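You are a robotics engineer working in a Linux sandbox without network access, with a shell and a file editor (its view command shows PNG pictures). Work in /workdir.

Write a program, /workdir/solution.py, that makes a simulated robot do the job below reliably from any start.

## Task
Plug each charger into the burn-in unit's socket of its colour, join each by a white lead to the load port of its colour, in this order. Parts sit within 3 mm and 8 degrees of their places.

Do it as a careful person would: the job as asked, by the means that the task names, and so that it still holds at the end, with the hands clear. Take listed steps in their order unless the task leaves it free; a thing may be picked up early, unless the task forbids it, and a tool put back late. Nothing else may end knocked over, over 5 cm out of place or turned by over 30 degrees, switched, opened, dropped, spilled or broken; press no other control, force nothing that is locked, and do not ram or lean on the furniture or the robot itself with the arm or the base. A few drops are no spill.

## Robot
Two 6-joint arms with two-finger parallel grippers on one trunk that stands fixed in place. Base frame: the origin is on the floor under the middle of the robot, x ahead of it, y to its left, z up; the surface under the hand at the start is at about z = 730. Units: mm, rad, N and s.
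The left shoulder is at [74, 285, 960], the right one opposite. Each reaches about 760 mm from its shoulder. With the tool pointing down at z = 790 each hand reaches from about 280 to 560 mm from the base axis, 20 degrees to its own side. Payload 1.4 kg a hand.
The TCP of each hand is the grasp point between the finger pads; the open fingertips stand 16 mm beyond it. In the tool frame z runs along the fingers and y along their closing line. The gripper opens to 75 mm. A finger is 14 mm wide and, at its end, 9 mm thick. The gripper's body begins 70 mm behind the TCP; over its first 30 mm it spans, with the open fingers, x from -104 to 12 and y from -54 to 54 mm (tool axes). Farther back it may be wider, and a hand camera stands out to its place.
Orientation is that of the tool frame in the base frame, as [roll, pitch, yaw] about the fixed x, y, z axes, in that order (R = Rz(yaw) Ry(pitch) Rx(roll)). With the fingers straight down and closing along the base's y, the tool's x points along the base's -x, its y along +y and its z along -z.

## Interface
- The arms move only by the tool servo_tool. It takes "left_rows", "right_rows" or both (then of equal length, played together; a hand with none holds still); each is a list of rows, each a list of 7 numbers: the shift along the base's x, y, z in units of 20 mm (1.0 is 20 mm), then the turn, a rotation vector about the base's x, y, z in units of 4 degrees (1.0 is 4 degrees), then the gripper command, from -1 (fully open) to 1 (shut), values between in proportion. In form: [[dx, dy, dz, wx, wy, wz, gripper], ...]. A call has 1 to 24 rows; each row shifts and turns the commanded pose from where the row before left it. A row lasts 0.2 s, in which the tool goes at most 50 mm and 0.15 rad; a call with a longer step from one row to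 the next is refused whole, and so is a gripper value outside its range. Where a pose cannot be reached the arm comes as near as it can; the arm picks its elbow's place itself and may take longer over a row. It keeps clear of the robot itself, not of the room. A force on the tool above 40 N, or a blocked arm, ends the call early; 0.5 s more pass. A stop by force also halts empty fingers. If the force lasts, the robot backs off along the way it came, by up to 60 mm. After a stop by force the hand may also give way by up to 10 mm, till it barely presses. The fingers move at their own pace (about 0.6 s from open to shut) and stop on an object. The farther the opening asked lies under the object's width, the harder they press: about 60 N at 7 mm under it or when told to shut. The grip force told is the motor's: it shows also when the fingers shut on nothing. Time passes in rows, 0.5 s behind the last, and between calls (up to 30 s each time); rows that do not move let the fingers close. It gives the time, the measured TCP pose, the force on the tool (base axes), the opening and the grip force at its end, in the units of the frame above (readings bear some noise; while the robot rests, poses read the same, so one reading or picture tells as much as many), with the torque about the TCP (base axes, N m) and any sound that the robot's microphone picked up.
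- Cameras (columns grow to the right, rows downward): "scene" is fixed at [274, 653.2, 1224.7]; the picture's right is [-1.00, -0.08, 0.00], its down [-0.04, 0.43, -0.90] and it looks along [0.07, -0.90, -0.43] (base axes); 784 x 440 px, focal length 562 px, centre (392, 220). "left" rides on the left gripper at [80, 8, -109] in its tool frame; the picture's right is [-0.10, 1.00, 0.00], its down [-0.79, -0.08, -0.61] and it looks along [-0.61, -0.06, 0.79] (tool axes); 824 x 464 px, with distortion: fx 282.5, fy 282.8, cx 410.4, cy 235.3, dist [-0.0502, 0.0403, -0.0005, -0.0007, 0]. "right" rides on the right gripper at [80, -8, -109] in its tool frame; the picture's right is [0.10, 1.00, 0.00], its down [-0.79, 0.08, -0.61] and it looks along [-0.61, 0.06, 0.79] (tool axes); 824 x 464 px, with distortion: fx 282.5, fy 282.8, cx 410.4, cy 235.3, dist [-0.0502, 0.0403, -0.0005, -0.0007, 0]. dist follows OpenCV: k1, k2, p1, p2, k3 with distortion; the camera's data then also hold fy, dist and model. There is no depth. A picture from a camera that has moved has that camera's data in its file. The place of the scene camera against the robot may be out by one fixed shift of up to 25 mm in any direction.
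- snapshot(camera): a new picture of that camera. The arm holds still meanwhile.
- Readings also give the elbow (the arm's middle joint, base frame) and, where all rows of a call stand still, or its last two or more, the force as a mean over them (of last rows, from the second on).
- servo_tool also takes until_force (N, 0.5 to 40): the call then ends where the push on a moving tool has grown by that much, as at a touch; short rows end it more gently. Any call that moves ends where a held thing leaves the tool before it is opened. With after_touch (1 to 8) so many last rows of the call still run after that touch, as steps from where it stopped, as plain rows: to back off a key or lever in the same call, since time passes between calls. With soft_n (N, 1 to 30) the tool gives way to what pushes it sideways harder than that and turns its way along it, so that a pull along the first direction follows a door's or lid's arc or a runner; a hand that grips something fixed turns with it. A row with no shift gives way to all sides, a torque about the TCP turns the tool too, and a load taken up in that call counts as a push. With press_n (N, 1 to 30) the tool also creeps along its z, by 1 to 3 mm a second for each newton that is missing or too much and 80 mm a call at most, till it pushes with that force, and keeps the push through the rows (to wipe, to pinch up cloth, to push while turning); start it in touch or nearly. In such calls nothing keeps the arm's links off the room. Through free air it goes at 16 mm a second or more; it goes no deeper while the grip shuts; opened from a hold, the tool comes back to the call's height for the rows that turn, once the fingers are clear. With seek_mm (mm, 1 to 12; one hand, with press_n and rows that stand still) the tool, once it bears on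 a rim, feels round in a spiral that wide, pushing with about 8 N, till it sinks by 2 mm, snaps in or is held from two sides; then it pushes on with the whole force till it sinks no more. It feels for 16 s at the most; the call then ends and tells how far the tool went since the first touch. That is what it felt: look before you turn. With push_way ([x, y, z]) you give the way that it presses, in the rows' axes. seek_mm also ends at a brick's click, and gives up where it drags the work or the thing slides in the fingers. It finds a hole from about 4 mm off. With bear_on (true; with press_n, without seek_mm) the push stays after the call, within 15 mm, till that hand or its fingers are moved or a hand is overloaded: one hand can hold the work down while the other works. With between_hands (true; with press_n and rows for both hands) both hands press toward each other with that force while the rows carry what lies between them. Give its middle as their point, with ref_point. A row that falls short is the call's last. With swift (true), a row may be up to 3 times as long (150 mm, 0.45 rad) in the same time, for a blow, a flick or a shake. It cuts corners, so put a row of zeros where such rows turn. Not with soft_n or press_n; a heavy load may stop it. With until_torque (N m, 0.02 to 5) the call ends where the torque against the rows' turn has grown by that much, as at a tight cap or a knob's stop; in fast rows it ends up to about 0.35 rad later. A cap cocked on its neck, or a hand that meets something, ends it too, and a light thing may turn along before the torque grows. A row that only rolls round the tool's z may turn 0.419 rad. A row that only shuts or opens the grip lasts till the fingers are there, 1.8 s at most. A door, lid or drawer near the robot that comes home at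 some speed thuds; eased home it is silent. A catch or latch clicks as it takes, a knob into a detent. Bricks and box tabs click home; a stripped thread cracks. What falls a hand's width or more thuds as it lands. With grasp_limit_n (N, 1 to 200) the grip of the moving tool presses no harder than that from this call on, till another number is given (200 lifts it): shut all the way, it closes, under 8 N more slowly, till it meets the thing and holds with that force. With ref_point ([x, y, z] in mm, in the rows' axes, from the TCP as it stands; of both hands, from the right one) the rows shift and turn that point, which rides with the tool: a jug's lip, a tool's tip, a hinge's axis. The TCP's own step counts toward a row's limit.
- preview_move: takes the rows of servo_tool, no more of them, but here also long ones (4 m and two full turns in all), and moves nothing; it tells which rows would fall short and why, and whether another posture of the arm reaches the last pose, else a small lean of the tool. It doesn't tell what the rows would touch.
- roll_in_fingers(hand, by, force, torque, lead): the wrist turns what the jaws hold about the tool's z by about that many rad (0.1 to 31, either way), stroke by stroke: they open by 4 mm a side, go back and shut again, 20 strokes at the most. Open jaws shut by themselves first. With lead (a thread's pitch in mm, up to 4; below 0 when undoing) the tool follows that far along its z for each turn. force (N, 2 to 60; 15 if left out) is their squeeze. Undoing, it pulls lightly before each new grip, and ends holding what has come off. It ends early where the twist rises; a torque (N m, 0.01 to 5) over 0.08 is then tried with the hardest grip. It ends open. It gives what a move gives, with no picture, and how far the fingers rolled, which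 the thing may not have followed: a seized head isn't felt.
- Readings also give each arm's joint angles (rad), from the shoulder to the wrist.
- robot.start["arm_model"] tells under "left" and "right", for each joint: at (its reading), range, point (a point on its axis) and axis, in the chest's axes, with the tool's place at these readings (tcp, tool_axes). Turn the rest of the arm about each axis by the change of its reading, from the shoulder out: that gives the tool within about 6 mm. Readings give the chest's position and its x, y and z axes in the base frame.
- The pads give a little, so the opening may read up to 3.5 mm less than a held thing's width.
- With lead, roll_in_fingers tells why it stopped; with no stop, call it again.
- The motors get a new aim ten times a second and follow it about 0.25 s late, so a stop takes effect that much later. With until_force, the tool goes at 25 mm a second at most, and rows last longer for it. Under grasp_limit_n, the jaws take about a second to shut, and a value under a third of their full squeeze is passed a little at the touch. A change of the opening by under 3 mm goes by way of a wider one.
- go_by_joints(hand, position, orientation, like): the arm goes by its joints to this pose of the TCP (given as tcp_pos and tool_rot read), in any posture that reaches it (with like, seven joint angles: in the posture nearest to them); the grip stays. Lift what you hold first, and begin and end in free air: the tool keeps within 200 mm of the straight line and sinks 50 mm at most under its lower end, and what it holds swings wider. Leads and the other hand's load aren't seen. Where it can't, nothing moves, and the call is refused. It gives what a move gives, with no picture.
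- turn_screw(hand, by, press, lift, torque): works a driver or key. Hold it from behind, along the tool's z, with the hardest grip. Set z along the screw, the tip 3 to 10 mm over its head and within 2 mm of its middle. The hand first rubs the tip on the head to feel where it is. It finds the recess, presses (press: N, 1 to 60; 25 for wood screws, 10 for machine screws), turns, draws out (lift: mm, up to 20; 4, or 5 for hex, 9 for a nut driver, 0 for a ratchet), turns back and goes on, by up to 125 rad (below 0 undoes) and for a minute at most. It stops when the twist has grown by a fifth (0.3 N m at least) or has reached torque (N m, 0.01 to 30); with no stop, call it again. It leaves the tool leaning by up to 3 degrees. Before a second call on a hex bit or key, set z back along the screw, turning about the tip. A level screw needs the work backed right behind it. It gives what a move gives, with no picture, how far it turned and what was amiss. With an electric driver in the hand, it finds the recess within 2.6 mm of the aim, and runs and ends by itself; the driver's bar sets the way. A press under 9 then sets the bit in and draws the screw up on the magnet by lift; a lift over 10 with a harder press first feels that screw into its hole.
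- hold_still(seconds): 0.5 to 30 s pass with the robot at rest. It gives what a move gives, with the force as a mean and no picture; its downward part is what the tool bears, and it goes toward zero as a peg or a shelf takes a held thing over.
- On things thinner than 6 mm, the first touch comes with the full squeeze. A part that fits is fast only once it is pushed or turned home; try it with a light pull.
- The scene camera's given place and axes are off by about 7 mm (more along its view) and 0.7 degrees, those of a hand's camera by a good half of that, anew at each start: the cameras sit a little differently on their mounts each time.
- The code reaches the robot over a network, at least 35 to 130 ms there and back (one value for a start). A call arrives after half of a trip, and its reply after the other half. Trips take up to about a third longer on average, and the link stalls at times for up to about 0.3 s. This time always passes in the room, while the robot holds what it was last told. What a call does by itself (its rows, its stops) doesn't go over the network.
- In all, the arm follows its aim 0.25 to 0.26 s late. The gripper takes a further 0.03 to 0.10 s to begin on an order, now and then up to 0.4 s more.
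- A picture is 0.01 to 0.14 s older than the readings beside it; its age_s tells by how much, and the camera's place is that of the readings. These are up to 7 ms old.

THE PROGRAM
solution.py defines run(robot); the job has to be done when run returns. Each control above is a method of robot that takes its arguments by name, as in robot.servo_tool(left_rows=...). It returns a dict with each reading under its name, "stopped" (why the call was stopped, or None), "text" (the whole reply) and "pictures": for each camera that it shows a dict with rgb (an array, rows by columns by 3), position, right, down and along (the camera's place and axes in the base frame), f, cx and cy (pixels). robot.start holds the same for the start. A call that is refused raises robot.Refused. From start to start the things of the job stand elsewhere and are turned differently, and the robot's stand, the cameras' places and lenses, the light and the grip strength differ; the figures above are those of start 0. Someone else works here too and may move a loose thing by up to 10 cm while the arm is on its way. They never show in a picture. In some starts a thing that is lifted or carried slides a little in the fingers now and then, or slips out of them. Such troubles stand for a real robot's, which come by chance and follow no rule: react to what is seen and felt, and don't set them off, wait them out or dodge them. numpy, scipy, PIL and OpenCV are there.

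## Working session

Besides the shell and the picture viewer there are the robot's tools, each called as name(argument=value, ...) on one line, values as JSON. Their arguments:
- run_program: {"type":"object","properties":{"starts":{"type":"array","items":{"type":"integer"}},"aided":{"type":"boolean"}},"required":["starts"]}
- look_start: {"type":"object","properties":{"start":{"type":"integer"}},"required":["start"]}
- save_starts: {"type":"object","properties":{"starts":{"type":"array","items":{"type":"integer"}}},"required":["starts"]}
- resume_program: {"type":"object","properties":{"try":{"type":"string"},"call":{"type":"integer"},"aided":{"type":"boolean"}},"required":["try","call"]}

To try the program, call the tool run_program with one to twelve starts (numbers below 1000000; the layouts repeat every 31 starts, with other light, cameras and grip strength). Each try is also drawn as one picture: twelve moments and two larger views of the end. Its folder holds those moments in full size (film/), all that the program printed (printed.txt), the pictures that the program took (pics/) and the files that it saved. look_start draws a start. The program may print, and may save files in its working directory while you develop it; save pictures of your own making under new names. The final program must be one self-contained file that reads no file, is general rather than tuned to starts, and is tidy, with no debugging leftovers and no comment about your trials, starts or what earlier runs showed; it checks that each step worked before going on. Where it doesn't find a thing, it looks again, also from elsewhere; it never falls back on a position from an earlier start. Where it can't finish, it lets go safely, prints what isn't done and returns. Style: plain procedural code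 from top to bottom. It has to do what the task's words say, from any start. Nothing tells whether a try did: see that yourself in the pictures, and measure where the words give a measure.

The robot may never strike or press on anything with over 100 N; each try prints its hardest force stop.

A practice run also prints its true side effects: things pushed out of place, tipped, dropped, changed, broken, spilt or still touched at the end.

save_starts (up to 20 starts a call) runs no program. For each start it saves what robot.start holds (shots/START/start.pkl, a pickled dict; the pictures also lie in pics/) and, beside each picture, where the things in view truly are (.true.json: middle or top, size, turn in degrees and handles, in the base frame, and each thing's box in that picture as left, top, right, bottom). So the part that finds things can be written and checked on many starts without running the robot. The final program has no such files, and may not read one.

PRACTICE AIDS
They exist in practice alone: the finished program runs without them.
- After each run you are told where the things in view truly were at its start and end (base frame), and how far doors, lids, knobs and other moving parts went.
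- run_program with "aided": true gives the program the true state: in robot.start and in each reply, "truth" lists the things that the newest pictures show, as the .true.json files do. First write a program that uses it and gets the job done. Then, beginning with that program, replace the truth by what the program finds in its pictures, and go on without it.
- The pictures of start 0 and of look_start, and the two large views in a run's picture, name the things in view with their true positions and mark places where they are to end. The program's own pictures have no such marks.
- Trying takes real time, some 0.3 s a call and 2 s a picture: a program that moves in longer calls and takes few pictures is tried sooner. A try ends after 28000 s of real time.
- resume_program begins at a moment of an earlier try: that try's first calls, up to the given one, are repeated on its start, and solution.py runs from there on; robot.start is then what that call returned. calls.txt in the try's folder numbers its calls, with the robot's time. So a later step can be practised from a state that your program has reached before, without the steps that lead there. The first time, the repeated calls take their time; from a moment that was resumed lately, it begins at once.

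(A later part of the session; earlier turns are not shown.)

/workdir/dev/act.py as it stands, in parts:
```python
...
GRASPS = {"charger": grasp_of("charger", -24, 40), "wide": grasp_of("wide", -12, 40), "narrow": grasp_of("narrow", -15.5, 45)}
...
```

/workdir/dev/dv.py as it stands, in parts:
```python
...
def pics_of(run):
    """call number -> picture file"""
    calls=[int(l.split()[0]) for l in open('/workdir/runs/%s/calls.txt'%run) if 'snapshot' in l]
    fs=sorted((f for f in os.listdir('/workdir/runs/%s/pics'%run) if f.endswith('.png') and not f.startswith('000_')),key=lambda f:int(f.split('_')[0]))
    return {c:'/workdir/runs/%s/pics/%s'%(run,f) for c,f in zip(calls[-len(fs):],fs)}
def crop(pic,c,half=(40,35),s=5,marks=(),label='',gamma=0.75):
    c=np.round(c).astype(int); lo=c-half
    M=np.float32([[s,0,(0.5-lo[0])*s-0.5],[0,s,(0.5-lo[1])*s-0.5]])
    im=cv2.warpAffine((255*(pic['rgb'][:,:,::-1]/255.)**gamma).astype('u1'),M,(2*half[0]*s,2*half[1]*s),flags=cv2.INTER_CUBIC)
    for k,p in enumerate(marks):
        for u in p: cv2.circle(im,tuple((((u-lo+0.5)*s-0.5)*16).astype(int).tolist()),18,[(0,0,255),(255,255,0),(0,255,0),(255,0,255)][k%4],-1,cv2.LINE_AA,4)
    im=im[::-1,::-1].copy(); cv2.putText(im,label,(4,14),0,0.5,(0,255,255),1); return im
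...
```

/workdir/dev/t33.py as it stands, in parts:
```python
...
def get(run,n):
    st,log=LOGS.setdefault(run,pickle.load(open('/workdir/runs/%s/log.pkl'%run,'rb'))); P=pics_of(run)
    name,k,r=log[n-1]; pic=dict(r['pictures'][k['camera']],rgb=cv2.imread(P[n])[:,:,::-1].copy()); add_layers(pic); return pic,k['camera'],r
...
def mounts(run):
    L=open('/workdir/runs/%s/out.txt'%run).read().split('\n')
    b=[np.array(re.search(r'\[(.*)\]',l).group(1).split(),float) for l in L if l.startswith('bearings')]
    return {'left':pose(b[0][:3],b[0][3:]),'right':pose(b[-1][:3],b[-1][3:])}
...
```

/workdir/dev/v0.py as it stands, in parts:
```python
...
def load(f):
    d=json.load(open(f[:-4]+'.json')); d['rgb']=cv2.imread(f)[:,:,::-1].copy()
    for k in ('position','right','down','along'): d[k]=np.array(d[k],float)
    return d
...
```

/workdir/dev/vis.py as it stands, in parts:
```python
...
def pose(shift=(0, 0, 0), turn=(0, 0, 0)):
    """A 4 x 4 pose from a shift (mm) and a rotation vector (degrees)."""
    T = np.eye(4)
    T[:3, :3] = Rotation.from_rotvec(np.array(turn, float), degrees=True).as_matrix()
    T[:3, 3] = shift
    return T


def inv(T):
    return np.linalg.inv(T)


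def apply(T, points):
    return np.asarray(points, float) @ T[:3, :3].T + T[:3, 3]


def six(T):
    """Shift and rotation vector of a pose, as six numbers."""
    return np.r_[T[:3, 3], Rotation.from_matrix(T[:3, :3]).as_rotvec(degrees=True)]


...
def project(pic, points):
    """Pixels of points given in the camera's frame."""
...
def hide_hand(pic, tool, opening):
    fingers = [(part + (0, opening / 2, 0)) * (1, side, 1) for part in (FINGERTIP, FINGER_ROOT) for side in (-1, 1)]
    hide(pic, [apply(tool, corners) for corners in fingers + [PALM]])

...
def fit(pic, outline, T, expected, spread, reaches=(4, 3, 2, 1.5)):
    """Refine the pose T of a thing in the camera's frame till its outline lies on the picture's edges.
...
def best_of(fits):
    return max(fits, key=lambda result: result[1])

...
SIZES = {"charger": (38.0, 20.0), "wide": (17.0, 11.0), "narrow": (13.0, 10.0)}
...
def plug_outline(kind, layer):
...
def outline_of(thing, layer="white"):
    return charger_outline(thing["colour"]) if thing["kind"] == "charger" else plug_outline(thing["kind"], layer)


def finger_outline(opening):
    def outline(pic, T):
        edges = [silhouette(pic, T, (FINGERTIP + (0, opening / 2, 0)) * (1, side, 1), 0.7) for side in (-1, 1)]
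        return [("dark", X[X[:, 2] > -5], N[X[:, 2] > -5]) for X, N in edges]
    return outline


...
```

View /workdir/dev/m.png

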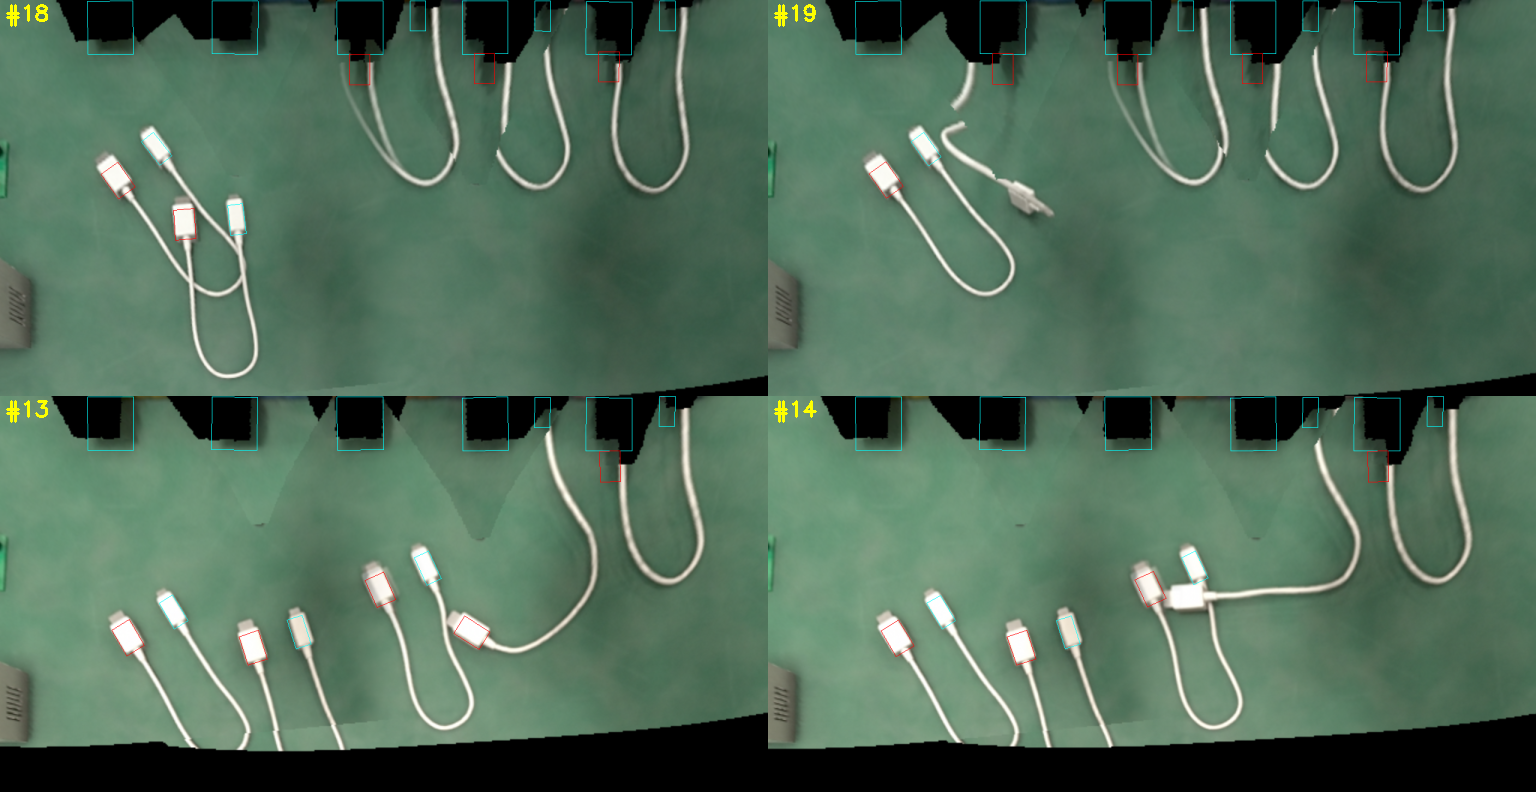

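```bash
cd /workdir && export OMP_NUM_THREADS=1 OPENBLAS_NUM_THREADS=1; cat > dev/t45.py <<'EOF'
exec(open('/workdir/dev/t43.py').read().split("if __name__=='__main__':\n  for")[0])
MOUNTS=pickle.load(open('/workdir/dev/mounts.pkl','rb'))
ims=[]
for run in sys.argv[1:]:
    for l in open('/workdir/runs/%s/out.txt'%run):
        if l.startswith('PLUG IN'): kind=l.split()[2]
        m=re.match(r'(\d+)  in hand q([\d.]+).*-> \[(.*?)\] ([\d.]+)',l)
        if m and kind!='charger':
            n=int(m.group(1)); v=np.array(m.group(3).split(),float); op=float(m.group(4))
            if abs(op+1.3-SIZES[kind][0])>1.8: continue
            pic,h,r=get(run,n); mount=MOUNTS[run,h]; hide_hand(pic,inv(mount),op)
            exp=inv(mounts(run)[h])@inv(GRASPS[kind])@pose(v[:3],v[3:]); res=[]
            for layer in('off mat','white'):
                T,q=fit(pic,plug_outline(kind,layer),exp,exp,(0.7,0.5,0.7,0.3,0.7,0.3),(3,2,1.5)); res.append((q,six(inv(exp)@T)[:3]))
            if min(res[0][0],res[1][0])<0.72:
                print(run[9:],n,kind,m.group(2),'%.2f %s  white %.2f %s'%(*res[0],*res[1]))
                if res[0][0]<0.7: ims.append(crop(pic,project(pic,apply(exp,(-12,0,0))),(30,33),4,[project(pic,apply(exp,X)) for _,X,N in plug_outline(kind,'white')(pic,exp)],label='%s:%d'%(run[9:],n),gamma=0.9))
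while len(ims)%6: ims.append(ims[0]*0)
cv2.imwrite('/workdir/dev/m.png',np.vstack([np.hstack(ims[k:k+6]) for k in range(0,len(ims),6)]))
EOF
python dev/t45.py 017_start12 017_start10 017_start7 017_start18 017_start15 017_start13 017_start4
```

```text
12 267 narrow 0.48 0.42 [-0.   0.  -0.1]  white 0.73 [-0.   0.  -0.2]
12 321 narrow 0.76 0.79 [-0.  -0.  -0.1]  white 0.62 [-0. -0. -0.]
12 349 wide 0.72 0.53 [-0.  -0.  -0.1]  white 0.46 [-0.  -0.  -0.1]
12 377 narrow 0.39 0.32 [-0.   0.1 -0.1]  white 0.66 [ 0.  -0.1  0.3]
12 602 narrow 0.68 0.57 [-0.   0.  -0.1]  white 0.95 [-0.  0. -0.]
12 642 narrow 0.66 0.58 [-0. -0. -0.]  white 0.94 [-0.  -0.  -0.1]
12 658 narrow 0.63 0.58 [-0. -0. -0.]  white 0.93 [-0.  -0.  -0.1]
12 920 wide 0.69 0.66 [-0.   0.  -0.1]  white 0.58 [-0.   0.1 -0.1]
10 308 narrow 0.84 0.81 [ 0.  -0.1 -0. ]  white 0.69 [-0.  -0.1  0.1]
10 366 narrow 0.83 0.77 [-0.  -0.1 -0.1]  white 0.70 [-0.  -0.1  0. ]
10 457 narrow 0.70 0.67 [-0.  -0.  -0.1]  white 0.60 [ 0.1 -0.1  0.2]
10 499 narrow 0.74 0.77 [-0.1 -0.   0. ]  white 0.62 [-0.   0.1  0.2]
10 527 narrow 0.69 0.70 [-0.  -0.1 -0. ]  white 0.52 [-0.  -0.1 -0. ]
7 679 narrow 0.66 0.64 [0.1 0.  0. ]  white 0.69 [0.1 0.1 0.1]
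18 401 narrow 0.69 0.69 [-0.   0.1 -0. ]  white 0.58 [-0.  -0.   0.1]
18 429 wide 0.84 0.84 [ 0.   0.1 -0. ]  white 0.71 [-0.   0.1 -0. ]
18 483 narrow 0.72 0.75 [-0.   0.1 -0. ]  white 0.66 [-0.1  0.1 -0. ]
18 537 wide 0.73 0.72 [0.  0.1 0.1]  white 0.64 [-0.1  0.1  0. ]
15 432 narrow 0.69 0.40 [-0.  0.  0.]  white 0.39 [-0. -0.  0.]
15 491 wide 0.81 0.60 [ 0.  -0.   0.1]  white 0.60 [ 0.  -0.   0.1]
13 265 narrow 0.48 0.48 [-0.   0.  -0.1]  white 0.34 [-0.  0. -0.]
13 285 narrow 0.18 0.19 [-0.  0. -0.]  white 0.29 [-0.   0.  -0.1]
13 307 narrow 0.51 0.49 [-0.  0. -0.]  white 0.47 [-0.1  0.  -0. ]
13 321 narrow 0.21 0.23 [-0.   0.  -0.1]  white 0.44 [ 0.   0.  -0.2]
13 349 narrow 0.47 0.55 [0.1 0.  0.1]  white 0.52 [0.1 0.  0. ]
13 363 narrow 0.23 0.26 [0. 0. 0.]  white 0.27 [-0.  0. -0.]
13 391 narrow 0.62 0.61 [ 0.  -0.1 -0.1]  white 0.62 [ 0.  -0.  -0.1]
13 423 narrow 0.49 0.44 [-0.   0.  -0.1]  white 0.38 [ 0. -0. -0.]
13 437 narrow 0.35 0.38 [-0.  0. -0.]  white 0.44 [-0.  0. -0.]
13 459 wide 0.52 0.56 [ 0.1  0.  -0. ]  white 0.54 [ 0.  0. -0.]
13 493 narrow 0.50 0.50 [-0.   0.1 -0. ]  white 0.49 [-0.1  0.1 -0. ]
13 507 narrow 0.42 0.48 [ 0.  -0.  -0.1]  white 0.52 [ 0.   0.  -0.1]
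13 521 narrow 0.54 0.56 [ 0.   0.  -0.1]  white 0.53 [ 0.   0.  -0.1]
13 535 narrow 0.49 0.52 [ 0.   0.  -0.1]  white 0.53 [ 0.   0.  -0.1]
13 553 narrow 0.55 0.52 [ 0.   0.1 -0. ]  white 0.50 [-0.  0. -0.]
13 595 narrow 0.53 0.53 [-0. -0.  0.]  white 0.47 [-0.   0.   0.1]
13 615 narrow 0.48 0.52 [ 0.1 -0.  -0.1]  white 0.50 [ 0.   0.  -0.1]
13 629 narrow 0.47 0.48 [ 0.   0.  -0.1]  white 0.53 [ 0.   0.  -0.2]
13 651 narrow 0.49 0.50 [ 0.   0.  -0.1]  white 0.52 [ 0.   0.  -0.1]
13 673 narrow 0.55 0.54 [ 0.   0.  -0.1]  white 0.53 [-0.   0.  -0.1]
13 713 narrow 0.54 0.52 [ 0.  0. -0.]  white 0.54 [-0.   0.1 -0. ]
13 727 narrow 0.42 0.43 [ 0.  0. -0.]  white 0.57 [ 0.   0.  -0.1]
13 747 narrow 0.40 0.31 [-0.   0.  -0.1]  white 0.34 [-0.   0.  -0.1]
13 761 narrow 0.38 0.44 [ 0.  0. -0.]  white 0.63 [ 0.   0.  -0.1]
13 789 narrow 0.51 0.54 [ 0.  0. -0.]  white 0.54 [-0.   0.1  0. ]
13 803 narrow 0.39 0.42 [-0.   0.  -0.1]  white 0.58 [-0.   0.  -0.1]
13 831 narrow 0.49 0.53 [ 0.   0.  -0.1]  white 0.50 [-0.   0.  -0.1]
13 845 narrow 0.51 0.56 [ 0.  0. -0.]  white 0.56 [ 0.  0. -0.]
13 861 narrow 0.48 0.50 [ 0.  0. -0.]  white 0.65 [ 0.  0. -0.]
4 256 wide 0.96 0.87 [-0.  0. -0.]  white 0.65 [-0.   0.  -0.1]
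4 284 narrow 0.82 0.78 [ 0. -0.  0.]  white 0.57 [-0. -0.  0.]
4 333 narrow 0.94 0.91 [-0.1  0.   0. ]  white 0.58 [-0.  -0.1  0.1]
4 520 wide 0.85 0.84 [-0. -0.  0.]  white 0.70 [ 0. -0.  0.]
4 548 narrow 0.88 0.87 [-0.1 -0.   0. ]  white 0.58 [-0.  -0.1  0.1]
```

View /workdir/dev/m.png

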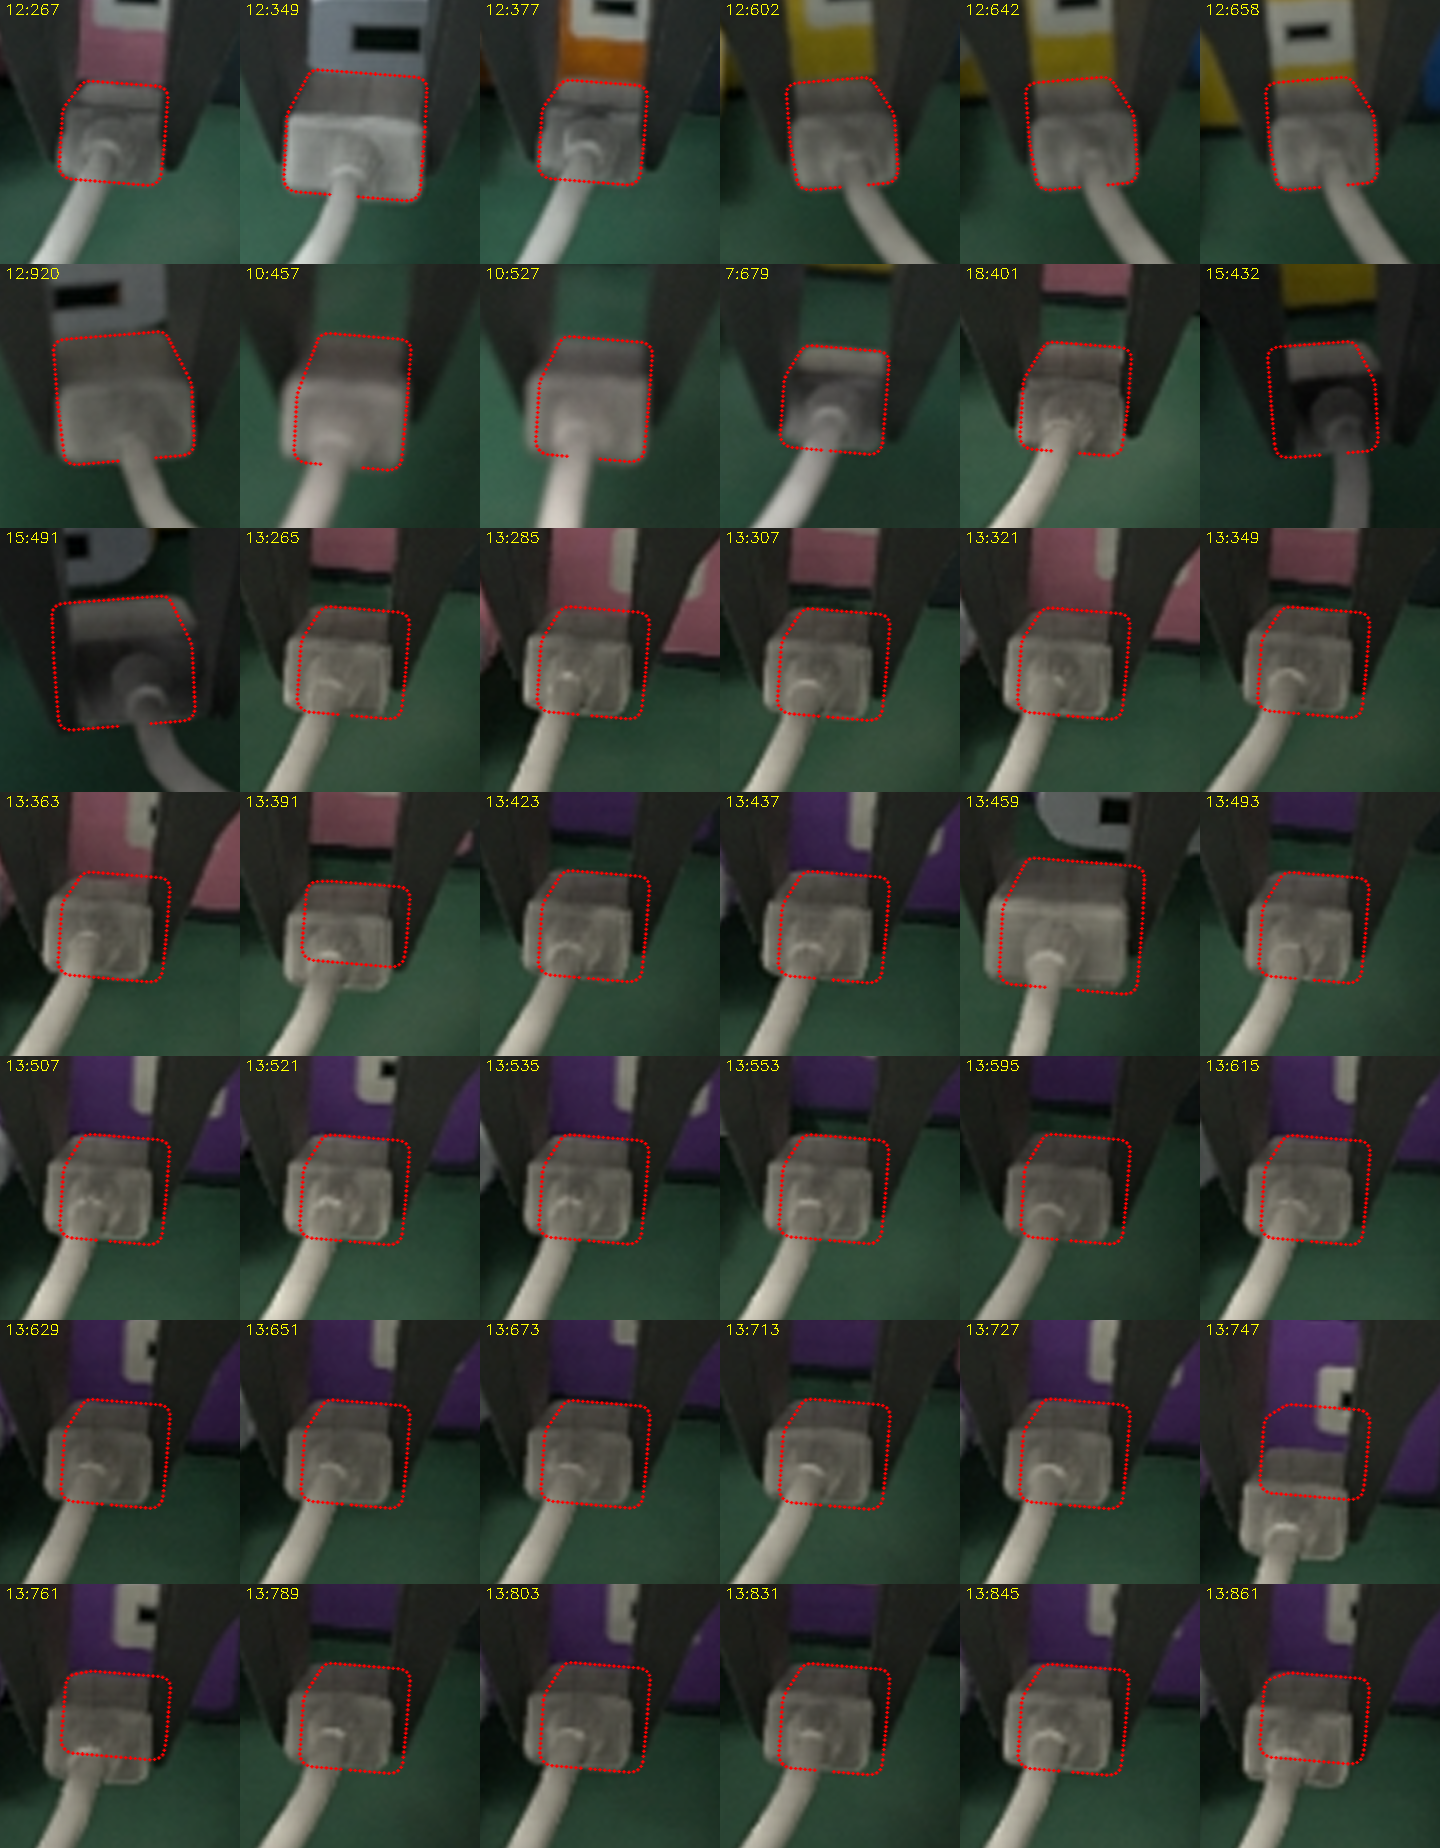

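```bash
cd /workdir && export OMP_NUM_THREADS=1 OPENBLAS_NUM_THREADS=1; cat > dev/t46.py <<'EOF'
exec(open('/workdir/dev/t43.py').read().split("if __name__=='__main__':\n  for")[0])
MOUNTS=pickle.load(open('/workdir/dev/mounts.pkl','rb'))
for run in sys.argv[1:]:
    R={'left':[],'right':[]}
    for l in open('/workdir/runs/%s/out.txt'%run):
        if l.startswith('PLUG IN'): kind,colour=l.split()[2:4]; first=True
        m=re.match(r'(\d+)  in hand q([\d.]+).*-> \[(.*?)\] ([\d.]+)',l)
        if m and first:
            first=False
            n=int(m.group(1)); v=np.array(m.group(3).split(),float); op=float(m.group(4))
            if abs(op+1.3-SIZES[kind][0])>1.8: continue
            pic,h,r=get(run,n); mount=MOUNTS[run,h]; hide_hand(pic,inv(mount),op)
            exp=inv(mount)@inv(GRASPS[kind])@pose((0,0,-2)); res=[]
            if len(R[h])>11: continue
            T,q=best_of(fit(pic,outline_of({'kind':kind,'colour':colour},layer),exp@pose((0,y,z)),exp,(1,2,3,0.3,1,0.3),(4,3,2,1.5)) for layer in('off mat','white') for y in(-1.5,1.5) for z in(-2,0,2))
            R[h].append((q,*six(inv(exp)@T)[:3]))
    for h in R:
        if R[h]: A=np.array(R[h]); print(run[9:],h,len(A),'q',np.percentile(A[:,0],[0,50])*100,'y',A[:,2],'z med %.1f'%np.median(A[:,3]-2),flush=True)
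EOF
python dev/t46.py 017_start12 017_start10 017_start7 017_start18 017_start15 017_start13 > dev/o1.txt & python dev/t46.py 017_start4 017_start14 017_start16 017_start17 017_start19 017_start38; wait; cat dev/o1.txt
```

```text
4 right 12 q [56.5 93.3] y [-0.1 -0.  -0.1 -0.   0.  -0.  -0.   0.1 -0.4 -0.1 -0.   0.1] z med -1.0
14 left 3 q [92.6 94.9] y [-0.   0.1  0.2] z med -0.4
14 right 7 q [48.7 79.7] y [-0.2 -0.9 -0.3  0.  -0.2  1.   0. ] z med -0.7
16 left 3 q [83.2 96. ] y [ 0.1 -0.  -0.2] z med -0.8
16 right 12 q [71.4 92.7] y [-0.   0.  -0.3 -0.1  0.1 -0.1  0.2 -0.  -0.2  0.   0.  -0.1] z med -1.4
17 left 2 q [46.9 67.5] y [0.7 0.3] z med 0.2
17 right 12 q [56.8 94.4] y [-0.  -0.1 -0.1 -0.1 -0.1  0.2 -0.4 -0.1 -0.2 -0.3 -0.1  0.3] z med -0.7
19 left 2 q [96.2 98.1] y [ 0.1 -0.3] z med -1.4
19 right 12 q [15.5 87.1] y [-0.1 -0.  -0.1 -0.   0.1 -1.9  0.  -0.1 -0.7 -0.1  0.2  0.5] z med -0.5
38 right 12 q [79.  97.8] y [-0.3 -0.1 -0.2 -0.3 -0.3 -0.4 -0.2 -0.2 -0.1 -0.1 -0.3 -0.1] z med -0.5
12 left 4 q [54.9 88.7] y [-0.1 -0.4 -0.1 -0.3] z med -1.5
12 right 12 q [53.1 85.1] y [-0.1 -0.1 -0.1 -0.1  0.  -0.  -0.2 -0.2  0.  -0.  -0.1 -0.1] z med -1.2
10 right 12 q [57.2 91.9] y [-0.3 -0.2 -0.1 -0.2 -0.4 -0.4 -0.3 -0.2 -0.1 -0.2 -0.3 -0.4] z med -1.1
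7 right 12 q [72.8 91.3] y [-0.2 -0.1 -0.1 -0.  -0.1 -0.2  0.2 -0.1  0.  -0.1 -0.3 -0.1] z med -0.7
18 left 3 q [94.1 97.4] y [ 0.1  0.4 -0.1] z med -0.6
18 right 12 q [59.2 90.4] y [-0.1 -0.1 -0.1 -0.3 -0.   0.4  0.1  0.  -0.1 -0.1  0.   0.1] z med -0.9
15 left 3 q [52.2 55.2] y [1.2 1.  1.1] z med 0.6
15 right 12 q [89.1 95.2] y [-0.   0.  -0.  -0.1  0.1  0.1  0.  -0.2  0.3 -0.1  0.1 -0. ] z med -0.7
13 right 12 q [44.7 73.1] y [-0.3  0.1 -0.   0.1  0.1 -0.2  1.1  0.3  0.3  0.3  0.3  0.1] z med -1.7
```

```bash
cd /workdir && export OMP_NUM_THREADS=1 OPENBLAS_NUM_THREADS=1; cat > dev/t47.py <<'EOF'
exec(open('/workdir/dev/t43.py').read().split("if __name__=='__main__':\n  for")[0])
MOUNTS=pickle.load(open('/workdir/dev/mounts.pkl','rb'))
run='017_start15'; M=inv(MOUNTS[run,'left']); P=pics_of(run); n=min(P)
pic,h,r=get(run,n); print(h,n,six(inv(M)),six(mounts(run)['left']))
ims=[]
for side in(1,-1):
    marks=[project(pic,apply(M,X)) for l,X,N in finger_outline(75)(pic,M)]
    ims.append(crop(pic,project(pic,apply(M,(0,side*39,5))),(32,32),6,marks,gamma=0.6))
for n,kind,op in((432,'narrow',11.5),(491,'wide',15.5)):
    pic,h,r=get(run,n); T=M@inv(GRASPS[kind])@pose((0,0,-1))
    marks=[project(pic,apply(T,X)) for l,X,N in plug_outline(kind,'white')(pic,T)]+[project(pic,apply(M,X)) for l,X,N in finger_outline(op+1.3)(pic,M)]
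    ims.append(crop(pic,project(pic,apply(T,(-12,0,0))),(32,32),6,marks,gamma=0.5))
cv2.imwrite('/workdir/dev/m.png',np.hstack(ims))
EOF
python dev/t47.py; grep bearings runs/017_start15/out.txt
```

```text
left 2 [  75.     8.5 -101.7  -28.4  -31.4   91.8] [  80.     7.  -109.2  -28.3  -31.5   91.6]
bearings 0.44 1.00 [  80.     7.  -109.2  -28.3  -31.5   91.6]
bearings 0.59 1.00 [  82.1   -6.7 -111.9  -30.6  -27.8   81.1]
```

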